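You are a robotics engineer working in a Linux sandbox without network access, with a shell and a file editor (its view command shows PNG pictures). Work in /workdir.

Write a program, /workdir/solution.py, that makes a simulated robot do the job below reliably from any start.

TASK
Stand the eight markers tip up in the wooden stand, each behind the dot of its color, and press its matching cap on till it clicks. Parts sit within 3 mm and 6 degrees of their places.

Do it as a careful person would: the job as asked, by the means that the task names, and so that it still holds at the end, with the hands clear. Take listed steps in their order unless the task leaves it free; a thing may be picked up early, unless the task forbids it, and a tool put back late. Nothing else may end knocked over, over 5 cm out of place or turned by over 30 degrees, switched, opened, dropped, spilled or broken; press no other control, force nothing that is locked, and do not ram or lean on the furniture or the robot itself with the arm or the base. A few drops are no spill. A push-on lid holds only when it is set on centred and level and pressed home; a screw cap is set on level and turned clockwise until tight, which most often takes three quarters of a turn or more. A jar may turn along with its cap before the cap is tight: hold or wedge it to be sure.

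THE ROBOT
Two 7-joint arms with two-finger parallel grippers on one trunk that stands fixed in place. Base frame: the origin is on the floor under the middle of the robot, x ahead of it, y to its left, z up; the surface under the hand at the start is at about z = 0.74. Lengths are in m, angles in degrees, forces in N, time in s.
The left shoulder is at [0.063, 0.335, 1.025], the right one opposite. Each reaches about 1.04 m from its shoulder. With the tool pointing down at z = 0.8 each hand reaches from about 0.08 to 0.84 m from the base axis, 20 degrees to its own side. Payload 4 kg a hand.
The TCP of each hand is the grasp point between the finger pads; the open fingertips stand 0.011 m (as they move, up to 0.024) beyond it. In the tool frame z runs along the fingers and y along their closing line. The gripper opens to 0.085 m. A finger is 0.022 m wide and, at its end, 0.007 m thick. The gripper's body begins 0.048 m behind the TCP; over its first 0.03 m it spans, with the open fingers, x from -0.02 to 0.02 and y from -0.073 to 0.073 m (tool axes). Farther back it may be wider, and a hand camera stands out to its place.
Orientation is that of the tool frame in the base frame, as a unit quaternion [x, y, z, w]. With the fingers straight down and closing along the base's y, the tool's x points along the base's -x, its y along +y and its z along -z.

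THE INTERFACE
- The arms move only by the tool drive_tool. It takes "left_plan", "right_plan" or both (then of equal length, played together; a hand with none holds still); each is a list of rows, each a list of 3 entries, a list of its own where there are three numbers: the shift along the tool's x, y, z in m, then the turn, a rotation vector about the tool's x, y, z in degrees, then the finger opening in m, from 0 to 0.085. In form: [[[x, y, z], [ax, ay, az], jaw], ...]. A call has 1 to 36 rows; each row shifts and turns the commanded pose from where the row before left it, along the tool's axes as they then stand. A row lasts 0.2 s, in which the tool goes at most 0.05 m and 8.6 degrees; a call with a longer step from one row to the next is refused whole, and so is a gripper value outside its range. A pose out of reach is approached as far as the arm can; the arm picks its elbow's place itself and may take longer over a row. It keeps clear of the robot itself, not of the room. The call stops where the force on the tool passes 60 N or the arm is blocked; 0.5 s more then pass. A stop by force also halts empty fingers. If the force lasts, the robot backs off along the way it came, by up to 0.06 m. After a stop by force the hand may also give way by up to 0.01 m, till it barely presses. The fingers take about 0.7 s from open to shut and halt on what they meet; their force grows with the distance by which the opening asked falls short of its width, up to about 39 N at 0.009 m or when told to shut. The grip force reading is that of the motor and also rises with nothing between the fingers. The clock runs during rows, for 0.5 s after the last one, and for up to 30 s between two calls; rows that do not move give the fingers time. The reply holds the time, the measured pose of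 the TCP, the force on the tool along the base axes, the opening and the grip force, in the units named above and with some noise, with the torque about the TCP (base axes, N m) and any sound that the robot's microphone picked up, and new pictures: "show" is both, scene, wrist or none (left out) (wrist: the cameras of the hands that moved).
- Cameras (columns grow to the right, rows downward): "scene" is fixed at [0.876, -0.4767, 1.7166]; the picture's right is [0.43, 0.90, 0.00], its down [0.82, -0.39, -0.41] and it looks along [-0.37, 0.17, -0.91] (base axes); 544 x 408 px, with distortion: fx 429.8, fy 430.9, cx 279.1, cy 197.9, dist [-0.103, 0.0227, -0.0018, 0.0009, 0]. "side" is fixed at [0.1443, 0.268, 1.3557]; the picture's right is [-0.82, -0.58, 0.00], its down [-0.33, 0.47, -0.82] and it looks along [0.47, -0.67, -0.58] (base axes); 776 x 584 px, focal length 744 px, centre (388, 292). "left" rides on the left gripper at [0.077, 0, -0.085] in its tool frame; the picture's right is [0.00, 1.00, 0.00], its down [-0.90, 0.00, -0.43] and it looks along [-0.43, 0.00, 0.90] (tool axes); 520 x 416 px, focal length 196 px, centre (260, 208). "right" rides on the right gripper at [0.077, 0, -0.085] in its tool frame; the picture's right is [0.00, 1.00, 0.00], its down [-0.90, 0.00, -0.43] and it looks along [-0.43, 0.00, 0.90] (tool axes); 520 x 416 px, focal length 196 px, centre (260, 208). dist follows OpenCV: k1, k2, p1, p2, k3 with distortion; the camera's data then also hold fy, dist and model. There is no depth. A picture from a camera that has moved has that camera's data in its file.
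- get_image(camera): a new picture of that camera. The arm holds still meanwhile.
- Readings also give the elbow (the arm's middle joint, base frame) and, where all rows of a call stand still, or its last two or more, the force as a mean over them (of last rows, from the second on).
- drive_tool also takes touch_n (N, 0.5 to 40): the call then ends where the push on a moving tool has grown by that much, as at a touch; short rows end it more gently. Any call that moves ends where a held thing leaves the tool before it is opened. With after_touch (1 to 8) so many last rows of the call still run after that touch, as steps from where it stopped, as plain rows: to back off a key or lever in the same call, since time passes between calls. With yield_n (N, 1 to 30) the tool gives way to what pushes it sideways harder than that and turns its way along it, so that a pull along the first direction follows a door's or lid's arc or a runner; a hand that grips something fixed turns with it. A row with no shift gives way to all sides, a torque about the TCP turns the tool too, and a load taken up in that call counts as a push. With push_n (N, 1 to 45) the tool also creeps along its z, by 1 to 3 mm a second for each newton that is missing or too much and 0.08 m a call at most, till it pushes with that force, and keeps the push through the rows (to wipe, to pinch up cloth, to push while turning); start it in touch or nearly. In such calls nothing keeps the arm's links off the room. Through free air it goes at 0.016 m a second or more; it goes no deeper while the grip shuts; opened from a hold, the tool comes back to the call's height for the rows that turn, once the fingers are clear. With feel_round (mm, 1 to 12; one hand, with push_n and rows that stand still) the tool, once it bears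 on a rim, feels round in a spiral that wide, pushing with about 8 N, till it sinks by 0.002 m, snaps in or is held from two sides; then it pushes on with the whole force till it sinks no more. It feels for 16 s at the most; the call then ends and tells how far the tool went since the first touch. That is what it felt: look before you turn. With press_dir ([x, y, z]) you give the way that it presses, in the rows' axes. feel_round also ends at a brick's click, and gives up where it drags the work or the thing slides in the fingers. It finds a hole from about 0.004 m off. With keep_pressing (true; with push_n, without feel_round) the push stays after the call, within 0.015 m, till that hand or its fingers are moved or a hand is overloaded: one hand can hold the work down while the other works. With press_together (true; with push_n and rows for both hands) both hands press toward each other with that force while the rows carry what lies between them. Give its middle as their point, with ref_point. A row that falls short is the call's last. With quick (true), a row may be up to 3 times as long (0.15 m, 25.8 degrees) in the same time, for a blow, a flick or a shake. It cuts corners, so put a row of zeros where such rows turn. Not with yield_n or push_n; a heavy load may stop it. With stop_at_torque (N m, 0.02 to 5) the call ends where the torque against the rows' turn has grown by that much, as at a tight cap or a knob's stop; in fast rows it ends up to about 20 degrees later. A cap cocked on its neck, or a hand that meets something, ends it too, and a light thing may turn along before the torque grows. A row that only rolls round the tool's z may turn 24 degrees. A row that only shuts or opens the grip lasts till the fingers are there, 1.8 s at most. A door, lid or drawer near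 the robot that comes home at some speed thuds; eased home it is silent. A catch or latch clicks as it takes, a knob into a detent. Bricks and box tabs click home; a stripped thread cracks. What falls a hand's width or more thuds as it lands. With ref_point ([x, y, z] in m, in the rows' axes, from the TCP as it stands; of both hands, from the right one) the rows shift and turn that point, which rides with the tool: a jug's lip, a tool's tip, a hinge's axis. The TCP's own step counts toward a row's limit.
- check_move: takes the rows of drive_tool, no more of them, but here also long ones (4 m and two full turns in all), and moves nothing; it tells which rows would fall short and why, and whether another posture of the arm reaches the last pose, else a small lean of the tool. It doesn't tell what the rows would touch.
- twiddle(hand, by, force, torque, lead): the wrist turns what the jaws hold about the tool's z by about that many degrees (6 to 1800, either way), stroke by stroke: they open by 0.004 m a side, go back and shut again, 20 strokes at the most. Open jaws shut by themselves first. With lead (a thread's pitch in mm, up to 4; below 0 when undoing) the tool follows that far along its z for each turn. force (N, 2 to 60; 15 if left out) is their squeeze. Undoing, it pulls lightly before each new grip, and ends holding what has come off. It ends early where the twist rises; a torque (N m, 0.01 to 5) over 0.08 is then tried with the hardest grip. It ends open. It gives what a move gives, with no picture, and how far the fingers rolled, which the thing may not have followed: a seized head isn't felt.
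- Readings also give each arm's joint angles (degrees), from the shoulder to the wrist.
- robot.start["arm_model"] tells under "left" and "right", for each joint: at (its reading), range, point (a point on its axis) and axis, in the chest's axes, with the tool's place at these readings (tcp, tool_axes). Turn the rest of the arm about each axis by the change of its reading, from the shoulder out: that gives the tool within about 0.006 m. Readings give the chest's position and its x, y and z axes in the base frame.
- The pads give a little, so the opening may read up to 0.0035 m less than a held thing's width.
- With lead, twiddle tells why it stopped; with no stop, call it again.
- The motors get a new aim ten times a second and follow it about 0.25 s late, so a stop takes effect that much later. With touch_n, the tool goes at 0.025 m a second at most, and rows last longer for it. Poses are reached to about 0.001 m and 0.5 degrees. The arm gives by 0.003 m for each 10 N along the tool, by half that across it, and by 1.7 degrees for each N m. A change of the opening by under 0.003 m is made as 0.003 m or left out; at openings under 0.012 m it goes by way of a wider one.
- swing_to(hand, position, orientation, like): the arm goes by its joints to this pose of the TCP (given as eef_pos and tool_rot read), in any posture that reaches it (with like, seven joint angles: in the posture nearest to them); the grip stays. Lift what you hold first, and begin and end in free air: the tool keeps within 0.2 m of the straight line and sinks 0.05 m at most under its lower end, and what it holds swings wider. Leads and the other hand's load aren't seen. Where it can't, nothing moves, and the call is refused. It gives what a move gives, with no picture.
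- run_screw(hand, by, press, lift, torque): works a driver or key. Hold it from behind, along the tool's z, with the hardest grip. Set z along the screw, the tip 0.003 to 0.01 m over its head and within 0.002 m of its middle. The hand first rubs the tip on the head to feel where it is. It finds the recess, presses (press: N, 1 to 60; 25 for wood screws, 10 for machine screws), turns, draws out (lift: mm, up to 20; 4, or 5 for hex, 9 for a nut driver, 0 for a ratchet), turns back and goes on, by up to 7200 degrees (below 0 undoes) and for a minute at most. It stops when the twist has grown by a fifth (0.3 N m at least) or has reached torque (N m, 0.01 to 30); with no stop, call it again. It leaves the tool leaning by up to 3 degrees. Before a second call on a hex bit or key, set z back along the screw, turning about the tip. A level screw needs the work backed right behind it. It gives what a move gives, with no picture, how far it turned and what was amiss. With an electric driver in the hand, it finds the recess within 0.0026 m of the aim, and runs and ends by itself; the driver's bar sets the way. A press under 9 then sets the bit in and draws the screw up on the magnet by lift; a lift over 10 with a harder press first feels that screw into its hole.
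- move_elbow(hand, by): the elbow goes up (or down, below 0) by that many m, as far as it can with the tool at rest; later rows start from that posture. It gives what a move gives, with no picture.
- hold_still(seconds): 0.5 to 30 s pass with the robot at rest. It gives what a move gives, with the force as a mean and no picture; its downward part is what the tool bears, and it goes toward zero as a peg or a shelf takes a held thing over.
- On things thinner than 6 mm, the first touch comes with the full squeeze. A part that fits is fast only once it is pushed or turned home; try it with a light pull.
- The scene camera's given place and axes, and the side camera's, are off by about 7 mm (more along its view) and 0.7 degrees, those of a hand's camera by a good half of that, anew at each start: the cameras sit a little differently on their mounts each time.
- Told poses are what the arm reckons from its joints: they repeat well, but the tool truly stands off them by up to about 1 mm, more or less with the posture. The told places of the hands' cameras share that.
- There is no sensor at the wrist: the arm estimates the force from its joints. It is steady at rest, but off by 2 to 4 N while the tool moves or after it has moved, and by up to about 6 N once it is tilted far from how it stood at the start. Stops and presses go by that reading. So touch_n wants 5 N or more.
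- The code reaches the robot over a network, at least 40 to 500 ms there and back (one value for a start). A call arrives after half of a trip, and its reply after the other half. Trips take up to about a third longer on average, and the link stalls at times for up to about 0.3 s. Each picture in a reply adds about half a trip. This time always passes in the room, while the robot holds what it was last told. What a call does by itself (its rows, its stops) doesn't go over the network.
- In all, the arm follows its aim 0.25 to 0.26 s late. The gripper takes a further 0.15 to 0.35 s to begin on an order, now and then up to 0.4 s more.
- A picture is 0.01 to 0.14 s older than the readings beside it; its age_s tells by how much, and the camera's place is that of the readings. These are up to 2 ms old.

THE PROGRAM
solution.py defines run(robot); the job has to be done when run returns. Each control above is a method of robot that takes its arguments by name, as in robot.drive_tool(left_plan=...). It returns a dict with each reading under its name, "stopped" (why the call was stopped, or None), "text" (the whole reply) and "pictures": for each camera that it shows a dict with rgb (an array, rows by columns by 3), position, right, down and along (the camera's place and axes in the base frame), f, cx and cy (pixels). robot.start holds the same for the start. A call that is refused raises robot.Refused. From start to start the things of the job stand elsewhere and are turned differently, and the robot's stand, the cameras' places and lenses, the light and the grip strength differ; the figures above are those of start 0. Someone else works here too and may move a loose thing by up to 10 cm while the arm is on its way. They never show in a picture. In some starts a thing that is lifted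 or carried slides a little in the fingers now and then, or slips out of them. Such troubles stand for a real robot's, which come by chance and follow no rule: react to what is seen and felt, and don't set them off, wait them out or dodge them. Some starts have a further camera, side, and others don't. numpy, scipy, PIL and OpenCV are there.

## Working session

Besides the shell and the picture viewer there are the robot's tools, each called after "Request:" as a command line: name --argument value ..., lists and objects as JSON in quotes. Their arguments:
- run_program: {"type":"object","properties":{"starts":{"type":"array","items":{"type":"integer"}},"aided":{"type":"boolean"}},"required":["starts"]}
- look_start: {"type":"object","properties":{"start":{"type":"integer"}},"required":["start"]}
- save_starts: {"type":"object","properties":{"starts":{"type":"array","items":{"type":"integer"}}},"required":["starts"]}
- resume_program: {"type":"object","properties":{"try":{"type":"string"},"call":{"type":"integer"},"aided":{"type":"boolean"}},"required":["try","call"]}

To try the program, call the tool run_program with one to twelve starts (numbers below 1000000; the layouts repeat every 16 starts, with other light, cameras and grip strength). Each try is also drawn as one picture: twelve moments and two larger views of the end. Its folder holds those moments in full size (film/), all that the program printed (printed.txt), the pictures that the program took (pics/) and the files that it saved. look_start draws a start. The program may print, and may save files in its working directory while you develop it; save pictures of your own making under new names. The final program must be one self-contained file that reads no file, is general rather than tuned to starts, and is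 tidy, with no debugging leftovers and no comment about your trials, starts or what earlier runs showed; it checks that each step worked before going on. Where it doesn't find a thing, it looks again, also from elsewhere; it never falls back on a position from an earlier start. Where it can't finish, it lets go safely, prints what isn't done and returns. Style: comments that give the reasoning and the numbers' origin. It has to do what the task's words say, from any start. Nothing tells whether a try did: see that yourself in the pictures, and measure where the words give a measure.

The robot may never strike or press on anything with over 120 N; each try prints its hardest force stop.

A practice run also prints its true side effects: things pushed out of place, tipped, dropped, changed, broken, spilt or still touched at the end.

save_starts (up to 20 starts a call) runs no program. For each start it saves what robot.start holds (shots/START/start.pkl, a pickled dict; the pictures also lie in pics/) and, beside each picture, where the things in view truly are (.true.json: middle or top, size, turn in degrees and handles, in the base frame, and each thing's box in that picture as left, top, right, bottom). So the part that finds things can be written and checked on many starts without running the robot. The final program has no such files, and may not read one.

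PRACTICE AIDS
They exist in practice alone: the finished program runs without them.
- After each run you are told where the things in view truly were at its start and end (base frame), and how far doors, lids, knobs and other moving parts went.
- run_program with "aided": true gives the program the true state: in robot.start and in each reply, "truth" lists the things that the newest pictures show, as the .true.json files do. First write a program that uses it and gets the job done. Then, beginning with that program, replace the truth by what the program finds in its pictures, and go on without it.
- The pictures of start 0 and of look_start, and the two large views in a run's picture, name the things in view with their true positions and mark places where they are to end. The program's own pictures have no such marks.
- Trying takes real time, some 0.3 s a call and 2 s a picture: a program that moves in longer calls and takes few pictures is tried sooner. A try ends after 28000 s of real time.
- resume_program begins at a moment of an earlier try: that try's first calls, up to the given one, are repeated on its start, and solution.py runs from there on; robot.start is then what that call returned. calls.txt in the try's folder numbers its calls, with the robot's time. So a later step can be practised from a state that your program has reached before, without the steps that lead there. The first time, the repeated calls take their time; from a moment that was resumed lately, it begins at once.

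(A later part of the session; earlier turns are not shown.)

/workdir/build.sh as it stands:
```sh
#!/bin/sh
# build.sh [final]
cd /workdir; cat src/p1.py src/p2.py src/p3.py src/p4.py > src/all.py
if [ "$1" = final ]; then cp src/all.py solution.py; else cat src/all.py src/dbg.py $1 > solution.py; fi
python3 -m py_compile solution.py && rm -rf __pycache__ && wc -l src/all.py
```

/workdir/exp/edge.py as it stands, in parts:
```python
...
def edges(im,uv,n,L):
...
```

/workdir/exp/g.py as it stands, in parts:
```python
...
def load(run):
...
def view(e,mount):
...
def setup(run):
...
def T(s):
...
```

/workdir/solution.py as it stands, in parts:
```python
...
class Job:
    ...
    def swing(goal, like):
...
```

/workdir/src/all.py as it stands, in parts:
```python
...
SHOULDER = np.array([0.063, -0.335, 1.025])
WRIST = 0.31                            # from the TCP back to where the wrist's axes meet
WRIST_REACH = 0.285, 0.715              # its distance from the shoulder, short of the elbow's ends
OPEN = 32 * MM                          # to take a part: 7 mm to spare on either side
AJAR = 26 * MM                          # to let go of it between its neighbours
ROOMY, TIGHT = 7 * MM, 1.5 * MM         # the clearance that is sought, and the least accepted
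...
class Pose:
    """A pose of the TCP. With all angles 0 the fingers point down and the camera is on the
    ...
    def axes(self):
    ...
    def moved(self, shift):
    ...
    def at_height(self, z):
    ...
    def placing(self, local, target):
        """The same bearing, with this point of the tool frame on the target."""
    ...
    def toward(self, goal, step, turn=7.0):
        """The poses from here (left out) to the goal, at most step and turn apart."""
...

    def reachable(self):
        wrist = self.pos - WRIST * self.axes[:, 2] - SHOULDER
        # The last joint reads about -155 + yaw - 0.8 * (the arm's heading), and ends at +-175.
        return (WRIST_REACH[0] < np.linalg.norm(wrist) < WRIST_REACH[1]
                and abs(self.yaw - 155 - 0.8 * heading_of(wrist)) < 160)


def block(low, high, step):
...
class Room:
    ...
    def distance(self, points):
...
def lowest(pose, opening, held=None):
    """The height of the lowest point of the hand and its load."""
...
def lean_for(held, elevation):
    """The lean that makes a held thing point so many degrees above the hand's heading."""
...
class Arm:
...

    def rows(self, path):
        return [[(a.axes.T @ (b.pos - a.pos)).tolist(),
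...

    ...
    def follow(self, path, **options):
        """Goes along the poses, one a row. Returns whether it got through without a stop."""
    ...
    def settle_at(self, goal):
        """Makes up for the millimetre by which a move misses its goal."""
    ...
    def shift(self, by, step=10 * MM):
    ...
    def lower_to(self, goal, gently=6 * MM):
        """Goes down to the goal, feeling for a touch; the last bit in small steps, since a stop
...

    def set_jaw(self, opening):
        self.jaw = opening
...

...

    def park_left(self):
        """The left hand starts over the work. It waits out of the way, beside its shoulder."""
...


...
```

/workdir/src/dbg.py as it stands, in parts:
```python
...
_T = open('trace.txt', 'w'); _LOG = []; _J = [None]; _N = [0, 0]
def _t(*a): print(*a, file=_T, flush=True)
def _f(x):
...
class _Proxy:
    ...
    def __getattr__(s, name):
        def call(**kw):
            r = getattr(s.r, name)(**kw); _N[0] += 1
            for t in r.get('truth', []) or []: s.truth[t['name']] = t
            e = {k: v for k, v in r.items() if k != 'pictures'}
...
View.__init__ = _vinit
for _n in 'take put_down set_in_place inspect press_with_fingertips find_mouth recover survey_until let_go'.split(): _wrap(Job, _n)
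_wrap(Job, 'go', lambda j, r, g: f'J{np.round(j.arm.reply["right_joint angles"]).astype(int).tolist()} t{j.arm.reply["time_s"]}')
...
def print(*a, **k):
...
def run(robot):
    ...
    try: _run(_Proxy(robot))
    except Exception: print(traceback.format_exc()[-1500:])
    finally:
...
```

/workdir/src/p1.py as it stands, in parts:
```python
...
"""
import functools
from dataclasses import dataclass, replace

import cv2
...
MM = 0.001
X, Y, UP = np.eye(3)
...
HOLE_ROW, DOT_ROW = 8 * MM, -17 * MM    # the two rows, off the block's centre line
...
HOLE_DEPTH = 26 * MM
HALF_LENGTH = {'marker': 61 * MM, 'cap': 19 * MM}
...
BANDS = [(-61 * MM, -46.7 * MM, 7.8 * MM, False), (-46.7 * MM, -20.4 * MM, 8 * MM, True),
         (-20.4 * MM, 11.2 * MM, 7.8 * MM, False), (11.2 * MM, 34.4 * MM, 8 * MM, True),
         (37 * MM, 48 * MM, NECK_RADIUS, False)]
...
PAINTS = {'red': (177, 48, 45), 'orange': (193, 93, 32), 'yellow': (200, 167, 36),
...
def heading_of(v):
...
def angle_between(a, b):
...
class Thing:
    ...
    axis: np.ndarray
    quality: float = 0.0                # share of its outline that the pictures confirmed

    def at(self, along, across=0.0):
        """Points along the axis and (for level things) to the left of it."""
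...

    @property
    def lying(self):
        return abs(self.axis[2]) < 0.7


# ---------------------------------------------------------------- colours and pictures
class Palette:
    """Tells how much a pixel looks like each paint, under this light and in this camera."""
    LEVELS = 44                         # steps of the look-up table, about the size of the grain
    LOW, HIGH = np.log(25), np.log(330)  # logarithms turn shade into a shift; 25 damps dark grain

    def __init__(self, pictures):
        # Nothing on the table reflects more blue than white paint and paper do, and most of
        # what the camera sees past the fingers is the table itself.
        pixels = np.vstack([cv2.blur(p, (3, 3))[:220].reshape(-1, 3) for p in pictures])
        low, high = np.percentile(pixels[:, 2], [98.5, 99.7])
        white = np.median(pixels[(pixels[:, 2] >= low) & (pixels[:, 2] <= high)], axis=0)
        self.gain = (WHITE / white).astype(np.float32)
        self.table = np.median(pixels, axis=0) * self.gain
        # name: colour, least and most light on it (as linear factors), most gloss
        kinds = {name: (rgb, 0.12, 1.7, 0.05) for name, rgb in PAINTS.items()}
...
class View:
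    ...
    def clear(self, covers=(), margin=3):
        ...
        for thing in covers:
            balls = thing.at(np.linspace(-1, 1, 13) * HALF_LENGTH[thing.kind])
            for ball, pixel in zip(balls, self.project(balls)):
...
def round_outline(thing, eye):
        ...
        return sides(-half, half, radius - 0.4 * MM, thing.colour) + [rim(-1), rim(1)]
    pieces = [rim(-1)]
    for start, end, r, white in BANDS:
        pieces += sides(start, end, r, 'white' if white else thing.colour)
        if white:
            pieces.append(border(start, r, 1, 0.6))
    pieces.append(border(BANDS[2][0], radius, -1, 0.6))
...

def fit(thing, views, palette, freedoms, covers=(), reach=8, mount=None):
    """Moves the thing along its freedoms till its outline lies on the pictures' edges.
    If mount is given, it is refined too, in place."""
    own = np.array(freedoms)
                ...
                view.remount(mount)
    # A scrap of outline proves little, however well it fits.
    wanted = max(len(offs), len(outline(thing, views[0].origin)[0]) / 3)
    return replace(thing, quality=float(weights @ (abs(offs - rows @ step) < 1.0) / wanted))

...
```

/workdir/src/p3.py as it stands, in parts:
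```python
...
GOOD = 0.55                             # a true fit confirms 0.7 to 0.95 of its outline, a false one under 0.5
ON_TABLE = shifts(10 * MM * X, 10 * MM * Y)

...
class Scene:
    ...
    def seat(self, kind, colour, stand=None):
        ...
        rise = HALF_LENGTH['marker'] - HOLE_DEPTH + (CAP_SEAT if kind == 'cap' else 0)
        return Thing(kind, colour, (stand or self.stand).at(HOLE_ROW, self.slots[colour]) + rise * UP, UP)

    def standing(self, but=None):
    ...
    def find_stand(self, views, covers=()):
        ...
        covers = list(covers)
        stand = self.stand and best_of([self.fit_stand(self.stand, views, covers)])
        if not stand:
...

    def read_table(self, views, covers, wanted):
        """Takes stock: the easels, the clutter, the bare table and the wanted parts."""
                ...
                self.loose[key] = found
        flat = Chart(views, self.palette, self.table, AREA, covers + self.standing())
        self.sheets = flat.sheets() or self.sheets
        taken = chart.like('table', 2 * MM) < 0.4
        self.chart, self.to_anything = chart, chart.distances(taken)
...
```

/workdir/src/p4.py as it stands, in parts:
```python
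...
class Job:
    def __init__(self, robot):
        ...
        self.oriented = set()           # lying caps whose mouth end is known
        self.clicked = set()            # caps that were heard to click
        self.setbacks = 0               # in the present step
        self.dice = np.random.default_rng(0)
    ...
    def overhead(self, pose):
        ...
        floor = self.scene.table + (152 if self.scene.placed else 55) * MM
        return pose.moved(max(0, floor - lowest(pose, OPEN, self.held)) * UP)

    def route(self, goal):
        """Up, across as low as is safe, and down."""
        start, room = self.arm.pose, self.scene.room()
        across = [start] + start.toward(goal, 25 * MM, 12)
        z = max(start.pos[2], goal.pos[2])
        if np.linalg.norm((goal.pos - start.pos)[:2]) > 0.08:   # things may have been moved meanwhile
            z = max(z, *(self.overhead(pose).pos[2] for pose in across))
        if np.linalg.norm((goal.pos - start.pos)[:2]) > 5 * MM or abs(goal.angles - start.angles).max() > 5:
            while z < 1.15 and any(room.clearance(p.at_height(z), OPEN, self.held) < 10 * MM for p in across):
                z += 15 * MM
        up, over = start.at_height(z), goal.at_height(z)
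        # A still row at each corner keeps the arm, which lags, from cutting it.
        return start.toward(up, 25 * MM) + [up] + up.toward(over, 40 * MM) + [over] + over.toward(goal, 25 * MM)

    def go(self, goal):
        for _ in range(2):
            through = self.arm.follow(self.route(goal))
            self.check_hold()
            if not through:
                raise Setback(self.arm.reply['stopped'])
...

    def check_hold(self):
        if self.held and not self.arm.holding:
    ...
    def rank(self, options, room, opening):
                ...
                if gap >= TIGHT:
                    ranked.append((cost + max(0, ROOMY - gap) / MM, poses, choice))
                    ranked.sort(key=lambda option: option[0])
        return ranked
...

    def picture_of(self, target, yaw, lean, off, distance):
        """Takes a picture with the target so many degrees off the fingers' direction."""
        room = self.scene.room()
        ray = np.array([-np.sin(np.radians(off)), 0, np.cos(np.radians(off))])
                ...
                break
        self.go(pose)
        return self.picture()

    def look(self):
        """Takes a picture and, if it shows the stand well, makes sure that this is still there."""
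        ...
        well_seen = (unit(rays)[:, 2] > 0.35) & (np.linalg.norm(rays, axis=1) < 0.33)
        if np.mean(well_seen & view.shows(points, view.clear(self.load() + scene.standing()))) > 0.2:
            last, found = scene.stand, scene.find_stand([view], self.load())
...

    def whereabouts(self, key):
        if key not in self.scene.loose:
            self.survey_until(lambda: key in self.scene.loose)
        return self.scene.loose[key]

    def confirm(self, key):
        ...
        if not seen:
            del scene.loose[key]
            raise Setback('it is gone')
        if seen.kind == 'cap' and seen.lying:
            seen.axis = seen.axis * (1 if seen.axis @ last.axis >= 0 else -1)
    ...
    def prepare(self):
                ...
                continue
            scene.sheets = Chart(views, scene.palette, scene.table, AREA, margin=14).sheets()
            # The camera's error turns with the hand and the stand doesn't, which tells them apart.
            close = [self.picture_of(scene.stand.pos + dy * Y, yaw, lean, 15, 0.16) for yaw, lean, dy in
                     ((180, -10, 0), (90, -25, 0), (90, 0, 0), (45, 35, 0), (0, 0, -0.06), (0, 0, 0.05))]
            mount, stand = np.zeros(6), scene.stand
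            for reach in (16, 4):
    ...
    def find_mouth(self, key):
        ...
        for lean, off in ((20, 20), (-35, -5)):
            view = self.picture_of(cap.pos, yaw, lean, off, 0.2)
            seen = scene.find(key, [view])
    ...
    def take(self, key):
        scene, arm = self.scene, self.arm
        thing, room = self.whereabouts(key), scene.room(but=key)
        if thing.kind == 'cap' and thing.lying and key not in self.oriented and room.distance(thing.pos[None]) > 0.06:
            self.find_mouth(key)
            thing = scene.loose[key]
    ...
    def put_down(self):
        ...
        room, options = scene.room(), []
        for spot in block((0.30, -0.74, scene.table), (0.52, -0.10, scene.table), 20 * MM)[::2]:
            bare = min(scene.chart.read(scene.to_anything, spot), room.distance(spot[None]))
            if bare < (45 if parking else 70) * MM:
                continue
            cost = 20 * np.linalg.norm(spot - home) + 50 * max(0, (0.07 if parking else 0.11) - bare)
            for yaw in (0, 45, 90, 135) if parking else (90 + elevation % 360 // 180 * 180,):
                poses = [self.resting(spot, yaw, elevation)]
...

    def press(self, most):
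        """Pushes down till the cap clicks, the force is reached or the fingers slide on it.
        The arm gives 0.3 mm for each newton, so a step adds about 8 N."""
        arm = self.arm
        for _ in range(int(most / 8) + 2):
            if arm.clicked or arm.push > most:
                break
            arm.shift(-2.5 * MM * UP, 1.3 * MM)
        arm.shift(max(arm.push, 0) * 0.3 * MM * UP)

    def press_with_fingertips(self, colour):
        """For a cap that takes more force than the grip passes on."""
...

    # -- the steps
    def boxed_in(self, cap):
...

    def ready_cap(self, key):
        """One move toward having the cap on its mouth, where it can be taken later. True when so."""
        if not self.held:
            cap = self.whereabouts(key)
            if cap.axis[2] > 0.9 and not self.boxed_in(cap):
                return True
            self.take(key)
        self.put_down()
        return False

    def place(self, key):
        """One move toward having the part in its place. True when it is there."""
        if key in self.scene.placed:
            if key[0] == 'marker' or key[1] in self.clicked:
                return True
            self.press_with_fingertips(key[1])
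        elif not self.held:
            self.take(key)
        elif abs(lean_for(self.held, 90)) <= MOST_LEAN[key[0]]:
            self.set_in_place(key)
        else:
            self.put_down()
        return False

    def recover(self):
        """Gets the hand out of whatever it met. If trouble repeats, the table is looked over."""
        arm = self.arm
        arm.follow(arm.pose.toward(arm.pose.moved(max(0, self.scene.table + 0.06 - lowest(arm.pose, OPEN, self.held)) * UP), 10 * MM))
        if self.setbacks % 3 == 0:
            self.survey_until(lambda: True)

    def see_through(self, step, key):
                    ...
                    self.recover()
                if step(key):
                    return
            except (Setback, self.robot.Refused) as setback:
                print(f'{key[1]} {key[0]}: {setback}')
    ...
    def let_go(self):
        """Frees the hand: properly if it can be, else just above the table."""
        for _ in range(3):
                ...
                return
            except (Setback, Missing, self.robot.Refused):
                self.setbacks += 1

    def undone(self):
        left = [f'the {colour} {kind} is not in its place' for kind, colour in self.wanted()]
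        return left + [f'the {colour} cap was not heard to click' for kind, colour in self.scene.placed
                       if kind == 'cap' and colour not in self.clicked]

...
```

Request:
resume_program --try "005_start0" --call 73

```text
start 0: the program ran to its end; ended at 190 s after 22 calls; force stops 0; side effects: marker red cap is still touched; picture: runs/010_start0/film.png
truly, at the start (base frame, m): marker stand middle [0.585, -0.375, 0.756], turned -88.0 degrees; red marker middle [0.593, -0.108, 0.76], turned -90.0 degrees; orange marker middle [0.593, -0.611, 0.76], turned -90.0 degrees; yellow marker middle [0.593, -0.014, 0.76], turned -90.0 degrees; green marker middle [0.593, -0.155, 0.76], turned -90.0 degrees; blue marker middle [0.593, -0.658, 0.76], turned -90.0 degrees; purple marker middle [0.593, -0.061, 0.76], turned -90.0 degrees; brown marker middle [0.593, -0.705, 0.76], turned -90.0 degrees; black marker middle [0.593, -0.564, 0.76], turned -90.0 degrees; red marker cap middle [0.719, -0.404, 0.749], turned 23.0 degrees; orange marker cap middle [0.722, -0.226, 0.759], turned -78.0 degrees; yellow marker cap middle [0.711, -0.346, 0.759], turned -92.0 degrees; green marker cap middle [0.724, -0.511, 0.759], turned -72.0 degrees; blue marker cap middle [0.705, -0.308, 0.759], turned -109.0 degrees; purple marker cap middle [0.667, -0.492, 0.749], turned 142.0 degrees; brown marker cap middle [0.683, -0.242, 0.759], turned -108.0 degrees
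truly, at the end (base frame, m): marker stand middle [0.585, -0.375, 0.756], turned -88.0 degrees; red marker middle [0.593, -0.108, 0.76], turned -90.0 degrees; orange marker middle [0.593, -0.611, 0.76], turned -90.0 degrees; yellow marker middle [0.593, -0.014, 0.76], turned -90.0 degrees; green marker middle [0.593, -0.155, 0.76], turned -90.0 degrees; blue marker middle [0.593, -0.658, 0.76], turned -90.0 degrees; purple marker middle [0.593, -0.061, 0.76], turned -90.0 degrees; brown marker middle [0.593, -0.705, 0.76], turned -90.0 degrees; black marker middle [0.593, -0.564, 0.76], turned -90.0 degrees; red marker cap middle [0.45, -0.398, 0.846], turned -111.0 degrees; orange marker cap middle [0.722, -0.226, 0.759], turned -78.0 degrees; yellow marker cap middle [0.711, -0.346, 0.759], turned -92.0 degrees; green marker cap middle [0.724, -0.511, 0.759], turned -72.0 degrees; blue marker cap middle [0.705, -0.308, 0.759], turned -109.0 degrees; purple marker cap middle [0.667, -0.492, 0.749], turned 142.0 degrees; brown marker cap middle [0.683, -0.242, 0.759], turned -108.0 degrees
]
left_tool_rot: [0.0, 1.0, 0.0, -0.001]
left_contact_force: [-1.2, 0.1, 0.0]
left_moment: [-0.02, 
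refused [ 0.5   -0.335  0.96 ] [ 90.   0. -27.] [0, 10, 0, 120, 0, 22, -87] it found no way there; nothing moved
(90, 0, -33) [ 0.5   -0.335  0.96 ] [ 90.   0. -33.] [-31, 9, -33, 128, -155, -12, 66] 161.2 None
refused [ 0.5   -0.335  0.96 ] [ 90.   0. -33.] [0, 10, 0, 120, 0, 22, -87] it found no way there; nothing moved
elbow [ 0.5   -0.335  0.96 ] [ 90.   0. -33.] [-31, 9, -34, 128, -155, -12, 66] 162.5 None
time_s: 162.5
left_eef_pos: [0.3299, 0.3294, 1.0993]
left_tool_rot: [0.0, 1.0, 0.0, -0.001]
left_contact_force: [-1.2, 0.0, 0.0]
left_moment: [0.0, -0
refused [ 0.5   -0.335  0.96 ] [ 90.   0. -33.] [0, 10, 0, 120, 0, 22, -87] it found no way there; nothing moved
(90, 0, -39) [ 0.5   -0.335  0.96 ] [ 90.   0. -39.] [-10, 6, -10, 134, -142, -1, 53] 164.1 None
swung [ 0.5   -0.335  0.959] [ 90.  -0. -39.] [-9, 6, -8, 134, -142, -1, 53] 171.9 None
elbow [ 0.5   -0.335  0.959] [ 90.  -0. -39.] [-9, 6, -8, 134, -142, -1, 53] 173.0 None
time_s: 173.0
left_eef_pos: [0.3299, 0.3294, 1.0993]
left_tool_rot: [0.0, 1.0, 0.0, -0.001]
left_contact_force: [-1.4, 0.1, -0.1]
left_moment: [-0.03,
swung [ 0.5   -0.335  0.96 ] [ 90.   0. -39.] [-9, 6, -9, 134, -142, -1, 53] 180.8 None
(90, 0, -45) [ 0.499 -0.335  0.96 ] [ 90.  -0. -45.] [26, 7, 31, 141, -156, 13, 67] 182.5 None
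refused [ 0.5   -0.335  0.96 ] [ 90.   0. -45.] [0, 10, 0, 120, 0, 22, -87] it found no way there; nothing moved
elbow [ 0.499 -0.335  0.96 ] [ 90.  -0. -45.] [26, 7, 31, 141, -156, 13, 67] 183.8 None
time_s: 183.8
left_eef_pos: [0.3299, 0.3294, 1.0993]
left_tool_rot: [0.0, 1.0, 0.0, -0.001]
left_contact_force: [-1.3, 0.0, -0.5]
left_moment: [-0.02,
refused [ 0.5   -0.335  0.96 ] [ 90.   0. -45.] [0, 10, 0, 120, 0, 22, -87] it found no way there; nothing moved
(90, 0, -51) [ 0.502 -0.336  0.961] [ 90.  -0. -50.] [-2, 9, 0, 145, -176, 24, 88] 186.3 None
refused [ 0.5   -0.335  0.96 ] [ 90.   0. -51.] [0, 10, 0, 120, 0, 22, -87] it found no way there; nothing moved
elbow [ 0.502 -0.336  0.962] [ 90.  -0. -50.] [-2, 9, 0, 145, -176, 24, 88] 187.6 None
time_s: 187.6
left_eef_pos: [0.3299, 0.3294, 1.0993]
left_tool_rot: [0.0, 1.0, 0.0, -0.001]
left_contact_force: [-1.2, 0.2, -0.6]
left_moment: [-0.03,
refused [ 0.5   -0.335  0.96 ] [ 90.   0. -51.] [0, 10, 0, 120, 0, 22, -87] it found no way there; nothing moved
(90, 0) [ 0.449 -0.399  0.869] [90.  0. -0.] [-36, 30, -35, 111, -157, -46, 78] 190.3 None
```

```bash
cd /workdir
python3 - <<'E'
import re
def sub(f, a, b, n=1):
    s=open(f).read(); assert s.count(a)>=1, (f,a); 
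    if n==1: assert s.count(a)==1, (f,a,s.count(a))
    open(f,'w').write(s.replace(a,b))
p1,p2,p3,p4=[f'/workdir/src/p{i}.py' for i in (1,2,3,4)]
# ---- p1
sub(p1,"""    quality: float = 0.0                # share of its outline that the pictures confirmed
""","""    quality: float = 0.0                # share of its outline that the pictures confirmed
    sunk: float = 0.0                   # how much of it is hidden in a hole
""")
sub(p1,"balls = thing.at(np.linspace(-1, 1, 13) * HALF_LENGTH[thing.kind])","balls = thing.at(np.linspace(thing.sunk - HALF_LENGTH[thing.kind], HALF_LENGTH[thing.kind], 13))")
sub(p1,"""    pieces = [rim(-1)]
    for start, end, r, white in BANDS:
        pieces += sides(start, end, r, 'white' if white else thing.colour)
        if white:
""","""    pieces = [] if thing.sunk else [rim(-1)]
    for start, end, r, white in BANDS:
        pieces += sides(max(start, thing.sunk - half), end, r, 'white' if white else thing.colour)
        if white and start > thing.sunk - half:
""")
sub(p1,"def fit(thing, views, palette, freedoms, covers=(), reach=8, mount=None):\n    \"\"\"Moves the thing along its freedoms till its outline lies on the pictures' edges.\n    If mount is given, it is refined too, in place.\"\"\"",
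"def fit(thing, views, palette, freedoms, covers=(), reach=8, scrap=1 / 3, mount=None):\n    \"\"\"Moves the thing along its freedoms till its outline lies on the pictures' edges. Less than\n    a scrap of the outline proves little, however well it fits, and lowers the quality.\n    If mount is given, it is refined too, in place.\"\"\"")
sub(p1,"""    # A scrap of outline proves little, however well it fits.
    wanted = max(len(offs), len(outline(thing, views[0].origin)[0]) / 3)
""","""    wanted = max(len(offs), scrap * len(outline(thing, views[0].origin)[0]))
""")
# ---- p2
sub(p2,"""WRIST = 0.31                            # from the TCP back to where the wrist's axes meet
WRIST_REACH = 0.285, 0.715              # its distance from the shoulder, short of the elbow's ends
""","""UPPER_ARM, FOREARM, HAND = 0.42, 0.314, 0.31    # from the arm's model: to the elbow, wrist and TCP
WRIST_REACH = 0.285, 0.715              # from the shoulder, short of the elbow's two ends
""")
sub(p2,"""    def reachable(self):
        wrist = self.pos - WRIST * self.axes[:, 2] - SHOULDER
        # The last joint reads about -155 + yaw - 0.8 * (the arm's heading), and ends at +-175.
        return (WRIST_REACH[0] < np.linalg.norm(wrist) < WRIST_REACH[1]
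                and abs(self.yaw - 155 - 0.8 * heading_of(wrist)) < 160)
""","""    @property
    def wrist(self):
        return self.pos - HAND * self.axes[:, 2] - SHOULDER

    def reachable(self):
        # The last joint reads about -155 + yaw - 0.8 * (the arm's heading), and ends at +-175.
        return (WRIST_REACH[0] < np.linalg.norm(self.wrist) < WRIST_REACH[1]
                and abs(self.yaw - 155 - 0.8 * heading_of(self.wrist)) < 160)

    def bend(self):
        \"\"\"The least angle between forearm and hand, wherever the elbow is. Near 0 the wrist may
        flip over, and the last joint then ends at other headings.\"\"\"
        span = np.linalg.norm(self.wrist)
        slant = np.arccos((FOREARM ** 2 + span ** 2 - UPPER_ARM ** 2) / (2 * FOREARM * span))
        return angle_between(self.wrist / span, self.axes[:, 2]) - np.degrees(slant)


def through(stops, step, turn=7.0):
    return [pose for start, end in zip(stops, stops[1:]) for pose in start.toward(end, step, turn)]
""")
sub(p2,"""    def rows(self, path):""","""    @property
    def flipped(self):
        return self.reply['right_joint angles'][5] < 0

    def rows(self, path):""")
sub(p2,"""    def set_jaw(self, opening):""","""    def press(self, most):
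        \"\"\"Pushes down till a click is heard, the force is reached or the fingers slide, and then
        takes the push off. The arm gives about 0.6 mm for each newton, so a step adds 5 N.\"\"\"
        top, sent, sunk = self.pose.pos[2], 0, 0
        while not self.clicked and self.push < most and sunk < 8 * MM and sent < most * 0.9 * MM:
            self.shift(-3 * MM * UP, 1.6 * MM)
            sent, sunk = sent + 3 * MM, top - self.pose.pos[2]
        self.shift((sent - sunk) * UP)

    def set_jaw(self, opening):""")
sub(p2,"""    def park_left(self):""","""    def swing(self, goal, joints):
        self.reply = self.robot.swing_to(hand='right', position=goal.pos.tolist(), like=joints,
                                         orientation=Rotation.from_matrix(goal.axes).as_quat().tolist())
        self.yaw = goal.yaw

    def park_left(self):""")
# ---- p3
sub(p3,"""        return Thing(kind, colour, (stand or self.stand).at(HOLE_ROW, self.slots[colour]) + rise * UP, UP)
""","""        pos = (stand or self.stand).at(HOLE_ROW, self.slots[colour]) + rise * UP
        return Thing(kind, colour, pos, UP, sunk=HOLE_DEPTH * (kind == 'marker'))
""")
sub(p3,"best_of([self.fit_stand(self.stand, views, covers)])","best_of([self.fit_stand(self.stand, views, covers, scrap=GLIMPSE)])")
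sub(p3,"ON_TABLE = shifts","GLIMPSE = 0.08                          # the share of its outline that shows the stand to be still there\nON_TABLE = shifts")
sub(p3,"""        flat = Chart(views, self.palette, self.table, AREA, covers + self.standing())
        self.sheets = flat.sheets() or self.sheets
""","""        self.find_sheets(views, covers + self.standing())
""")
sub(p3,"""    def read_table(self""","""    def find_sheets(self, views, covers=(), margin=3):
        behind = (self.stand.pos[0], AREA[0][1]), AREA[1]
        self.sheets = Chart(views, self.palette, self.table, behind, covers, margin).sheets() or self.sheets

    def read_table(self""")
# ---- p4
sub(p4,"""        start, room = self.arm.pose, self.scene.room()
        across = [start] + start.toward(goal, 25 * MM, 12)
""","""        start, room = self.arm.pose, self.scene.room()
        stops = [start, goal]
        if abs(goal.yaw - start.yaw) > 30:      # turned while it leans, the hand would pass the flip
            stops[1:1] = Pose(start.pos, start.yaw), Pose(goal.pos, goal.yaw)
        across = [start] + through(stops, 25 * MM, 12)
""")
sub(p4,"""        up, over = start.at_height(z), goal.at_height(z)
        # A still row at each corner keeps the arm, which lags, from cutting it.
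        return start.toward(up, 25 * MM) + [up] + up.toward(over, 40 * MM) + [over] + over.toward(goal, 25 * MM)
""","""        stops = [stop.at_height(z) for stop in stops]
        # A still row at each corner keeps the arm, which lags, from cutting it.
        return (start.toward(stops[0], 25 * MM) + stops[:1] + through(stops, 40 * MM)
                + stops[-1:] + stops[-1].toward(goal, 25 * MM))
""")
sub(p4,"""            through = self.arm.follow(self.route(goal))
            self.check_hold()
            if not through:""","""            unhindered = self.arm.follow(self.route(goal))
            self.check_hold()
            if not unhindered:""")
sub(p4,"""    def check_hold(self):""","""    def unflip(self):
        \"\"\"Swings a flipped wrist back. With the hand nearly in line with the forearm, this moves
        the empty fingers by no more than 0.12 m.\"\"\"
        straight = Pose(np.array([0.5, SHOULDER[1], 0.98]), 90, 0, -30)
        self.go(straight)
        self.arm.swing(straight, [0, 10, 0, 120, 0, 20, -87])

    def check_hold(self):""")
sub(p4,"""        a charge for each millimetre of clearance they lack. Setbacks shuffle the costs a bit.\"\"\"""",
"""        a charge for each millimetre of clearance they lack and for the risk of a flip.
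        Setbacks shuffle the costs a bit.\"\"\"""")
sub(p4,"""                    ranked.append((cost + max(0, ROOMY - gap) / MM, poses, choice))
""","""                    cost += max(0, ROOMY - gap) / MM + np.interp(min(p.bend() for p in poses), [10, 25], [5, 0])
                    ranked.append((cost, poses, choice))
""")
sub(p4,"view.clear(self.load() + scene.standing()))) > 0.2:","view.clear(self.load() + scene.standing()))) > GLIMPSE:")
sub(p4,"scene.sheets = Chart(views, scene.palette, scene.table, AREA, margin=14).sheets()","scene.find_sheets(views, margin=14)")
sub(p4,"(45, 35, 0)","(70, 35, 0)")
sub(p4,"""    def whereabouts(self, key):
        if key not in self.scene.loose:
            self.survey_until(lambda: key in self.scene.loose)
        return self.scene.loose[key]
""","""    def search(self, key):
        \"\"\"A part that was lost may have fallen into its place, or anywhere on the table.\"\"\"
        scene = self.scene
        self.inspect()
        if key not in scene.placed:
            self.survey_until(lambda: key in scene.loose)
""")
sub(p4,"""        thing, room = self.whereabouts(key), scene.room(but=key)
        if thing.kind == 'cap' and thing.lying and key not in self.oriented and room.distance(thing.pos[None]) > 0.06:
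""","""        thing, room = scene.loose[key], scene.room(but=key)
        in_the_open = abs(thing.axis[1]) > 0.85 and room.distance(thing.pos[None]) > 0.06
        if thing.kind == 'cap' and in_the_open and key not in self.oriented:
""")
sub(p4,"""        del scene.loose[key]
        if not arm.holding:""","""        del scene.loose[key]
        self.presses.pop(key, None)
        if not arm.holding:""")
sub(p4,"""        for spot in block((0.30, -0.74, scene.table), (0.52, -0.10, scene.table), 20 * MM)[::2]:
            bare = min(scene.chart.read(scene.to_anything, spot), room.distance(spot[None]))
            if bare < (45 if parking else 70) * MM:
                continue
            cost = 20 * np.linalg.norm(spot - home) + 50 * max(0, (0.07 if parking else 0.11) - bare)
""","""        for x, y in itertools.product(np.arange(0.30, 0.53, 0.02), np.arange(-0.74, -0.09, 0.02)):
            spot = np.array([x, y, scene.table])
            spine = spot + np.outer([-1, 0, 1], Y) * (0 if parking else 50 * MM)
            bare = min(scene.chart.read(scene.to_anything, spine).min(), room.distance(spine))
            if bare < 40 * MM:
                continue
            # A lying thing may roll a little, so it is given more room.
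            cost = 20 * np.linalg.norm(spot - home) + 50 * max(0, (0.07 if parking else 0.11) - bare)
""")
sub(p1,"import functools\n","import functools\nimport itertools\n")
s=open(p4).read()
a=s.index("    def press(self, most):"); b=s.index("    def press_with_fingertips")
s=s[:a]+s[b:]
a=s.index("    def press_with_fingertips"); b=s.index("    # -- the steps")
s=s[:a]+'''    def press_with_fingertips(self, key):
        """For a cap that takes more force than the grip passes on: a push fit takes up to 45 N."""
        scene, arm = self.scene, self.arm

        def on_top():
            return Pose(UP, 90).placing(finger_length(0) * UP, scene.seat(*key).at(HALF_LENGTH['cap']))

        self.go(on_top().moved(HOVER * UP))
        self.look()
        arm.set_jaw(0)
        arm.settle_at(on_top().moved(15 * MM * UP))
        arm.clicked = False
        if arm.lower_to(on_top().moved(-2 * MM * UP)) < 10 * MM:
            arm.press(48)
        arm.shift(HOVER * UP)
        arm.jaw = OPEN
        self.presses[key].append(arm.clicked)
        if not arm.clicked:
            self.inspect()

    def set_in_place(self, key):
        scene, arm = self.scene, self.arm
        arm.clicked = False
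        self.lower_into_seat()
        if key[0] == 'cap':
            arm.press(28)               # from about 30 N on, a cap slides between the pads
            self.presses[key].append(arm.clicked)
        self.release(AJAR)
        scene.placed.add(key)
        if not scene.is_seated(key, [self.look()]):
            self.inspect()

    def inspect(self):
        """Looks at the stand from the front and believes only what it sees there."""
        scene = self.scene
        views = []
        for dy in (-0.07, 0.07):
            self.go(self.viewpoint(scene.stand.pos + dy * Y + 0.06 * UP, 0, 10, 22, 0.22))
            views.append(self.look())
        placed = set()
        for colour in PAINTS:
            capped = scene.is_seated(('cap', colour), views)
            if capped:
                placed.add(('cap', colour))
            if capped or scene.is_seated(('marker', colour), views):
                placed.add(('marker', colour))
        scene.placed = placed
        scene.loose = {key: thing for key, thing in scene.loose.items() if key not in placed}

'''+s[b:]
open(p4,'w').write(s)
sub(p4,"""    def picture_of(self, target, yaw, lean, off, distance):
        \"\"\"Takes a picture with the target so many degrees off the fingers' direction.\"\"\"
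""","""    def viewpoint(self, target, yaw, lean, off, distance):
        \"\"\"A safe pose that has the target in view, so many degrees off the fingers' direction.\"\"\"
""")
sub(p4,"""                break
        self.go(pose)
        return self.picture()
""","""                break
        return pose

    def picture_from(self, pose):
        self.go(pose)
        return self.picture()
""")
sub(p4,"""            self.go(pose)
            views.append(self.picture())
""","""            views.append(self.picture_from(pose))
""")
sub(p4,"""            close = [self.picture_of(scene.stand.pos + dy * Y, yaw, lean, 15, 0.16) for yaw, lean, dy in
                     ((180, -10, 0), (90, -25, 0), (90, 0, 0), (70, 35, 0), (0, 0, -0.06), (0, 0, 0.05))]
""","""            bearings = (180, -10, 0), (90, -25, 0), (90, 0, 0), (70, 35, 0), (0, 0, -0.06), (0, 0, 0.05)
            close = [self.picture_from(self.viewpoint(scene.stand.pos + dy * Y, yaw, lean, 15, 0.16))
                     for yaw, lean, dy in bearings]
""")
sub(p4,"view = self.picture_of(cap.pos, yaw, lean, off, 0.2)","view = self.picture_from(self.viewpoint(cap.pos, yaw, lean, off, 0.2))")
sub(p4,"        self.clicked = set()            # caps that were heard to click\n","        self.presses = collections.defaultdict(list)    # for each cap: did this press make it click?\n")
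sub(p1,"import functools\n","import collections\nimport functools\n")
s=open(p4).read()
a=s.index("    def ready_cap"); b=s.index("    def recover")
s=s[:a]+'''    def ready_cap(self, key):
        """One move toward having the cap on its mouth, where it can be taken later. True when so."""
        cap = self.scene.loose.get(key)
        if self.held:
            self.put_down()
        elif not cap:
            self.search(key)
        elif cap.axis[2] < 0.9 or self.boxed_in(cap):
            self.take(key)
        else:
            return True
        return False

    def place(self, key):
        """One move toward having the part in its place. True when no more is to be done."""
        if key in self.scene.placed:
            if key[0] == 'marker' or any(self.presses[key]) or len(self.presses[key]) >= 3:
                return True
            self.press_with_fingertips(key)
        elif self.held and abs(lean_for(self.held, 90)) <= MOST_LEAN[key[0]]:
            self.set_in_place(key)
        elif self.held:
            self.put_down()
        elif key in self.scene.loose:
            self.take(key)
        else:
            self.search(key)
        return False

'''+s[b:]
open(p4,'w').write(s)
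sub(p4,"""                if step(key):
                    return
""","""                if self.arm.flipped and not self.held:
                    self.unflip()
                if step(key):
                    return
""")
sub(p4,"""            except (Setback, Missing, self.robot.Refused):
                self.setbacks += 1
""","""            except (Setback, Missing, self.robot.Refused):
                self.setbacks += 1
        if self.held:
            pose = self.arm.pose
            self.arm.lower_to(pose.moved((self.scene.table + 1 * MM - lowest(pose, OPEN, self.held)) * UP))
            self.release(OPEN)
""")
sub(p4,"properly if it can be, else just above the table.","properly if it can be, else by setting the part down on what is below.")
sub(p4,"if kind == 'cap' and colour not in self.clicked]","if kind == 'cap' and not any(self.presses[kind, colour])]")
d='/workdir/src/dbg.py'
sub(d,"survey_until let_go'","survey_until let_go unflip search'")
sub(d,"            r = getattr(s.r, name)(**kw); _N[0] += 1\n","            if _N[0] > _MAX: raise _Stop()\n            r = getattr(s.r, name)(**kw); _N[0] += 1\n")
sub(d,"def _t(*a)","_MAX = 1100\nclass _Stop(Exception): pass\ndef _t(*a)")
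sub(d,"    except Exception: print(","    except _Stop: print('CALL LIMIT')\n    except Exception: print(")
E
./build.sh && cat > exp/s2.py <<'E'
exec(open('/workdir/exp/g.py').read())
log,R,mount,sc=setup('005_start0')
sc.stand=T('<wood stand [ 583.9 -375.4  771.6] [0.999 0.035 0.   ] q0.97>')
_fit=fit;L=[None]
def fit(*a,**k): L[0]=_fit(*a,**k); return L[0]
def test(ns,placed):
    sc.placed=placed; vs=[view(R[n],mount) for n in ns]; sc.stand=sc.find_stand(vs)
    for kind in ('marker','cap'):
        out=[]
        for c in PAINTS:
            ok=sc.is_seated((kind,c),vs); out.append(f"{c[:3]}{'*' if (kind,c) in placed else ' '}{'Y' if ok else 'n'}{L[0].quality:.2f}/{1e3*np.linalg.norm(L[0].pos-sc.seat(kind,c).pos):.1f}")
        print(ns,kind[:3],' '.join(out))
M=lambda *c:{('marker',x) for x in c}
test([41],M('red')); test([48],M('red','orange')); test([70],M('red','orange','yellow'))
test([160,162],M('red','orange','yellow')|{('cap','yellow')})
allm=[c for c in PAINTS if c!='purple']
test([216],M(*allm)|{('cap','yellow')})
test([279,281],M(*allm)|{('cap',c) for c in allm})
E
python3 exp/s2.py
```

```text
1451 src/all.py
[41] mar red*Y0.70/0.2 ora n0.02/1.2 yel n0.05/5.8 gre n0.01/0.0 blu n0.00/0.0 pur n0.00/0.0 bro n0.00/0.0 bla n0.00/0.0
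[41] cap red n0.15/0.7 ora n0.03/4.2 yel n0.01/4.1 gre n0.03/1.4 blu n0.00/0.0 pur n0.00/0.0 bro n0.00/0.0 bla n0.00/0.0
[48] mar red*Y0.74/0.4 ora*Y0.65/0.7 yel n0.02/0.4 gre n0.03/5.1 blu n0.03/4.3 pur n0.00/0.0 bro n0.00/0.0 bla n0.00/0.0
[48] cap red n0.00/0.9 ora n0.13/0.3 yel n0.01/4.4 gre n0.02/5.6 blu n0.04/4.2 pur n0.00/0.0 bro n0.00/0.0 bla n0.00/0.0
[70] mar red*Y0.64/0.7 ora*Y0.82/0.4 yel*Y0.69/0.7 gre n0.02/3.4 blu n0.02/5.3 pur n0.05/3.7 bro n0.00/0.0 bla n0.00/0.0
[70] cap red n0.00/0.0 ora n0.00/0.7 yel n0.18/0.2 gre n0.02/0.2 blu n0.10/5.8 pur n0.04/4.0 bro n0.00/0.0 bla n0.00/0.0
[160, 162] mar red*Y0.68/1.1 ora*Y0.74/1.1 yel*Y0.52/0.3 gre n0.03/9.2 blu n0.02/6.3 pur n0.05/13.7 bro n0.18/14.2 bla n0.06/1.4
[160, 162] cap red n0.16/2.3 ora n0.16/3.0 yel*Y0.83/0.9 gre n0.01/1.1 blu n0.01/2.5 pur n0.01/2.5 bro n0.01/4.2 bla n0.06/13.5
[216] mar red*n0.27/0.1 ora*n0.00/0.0 yel*n0.00/0.0 gre*n0.00/0.0 blu*Y0.50/0.6 pur n0.00/0.0 bro*Y0.62/0.6 bla*Y0.62/0.6
[216] cap red n0.00/0.0 ora n0.00/0.0 yel*n0.00/0.0 gre n0.00/0.0 blu n0.00/0.0 pur n0.00/0.0 bro n0.25/0.2 bla n0.19/0.1
[279, 281] mar red*Y0.51/2.2 ora*Y0.48/2.1 yel*Y0.51/0.3 gre*n0.47/3.1 blu*Y0.45/2.7 pur n0.04/11.7 bro*Y0.49/1.8 bla*n0.31/4.4
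[279, 281] cap red*Y0.95/1.0 ora*Y0.98/0.7 yel*Y0.82/0.9 gre*Y0.94/1.4 blu*Y0.94/1.5 pur n0.01/1.3 bro*Y0.98/0.9 bla*Y0.96/1.2
```

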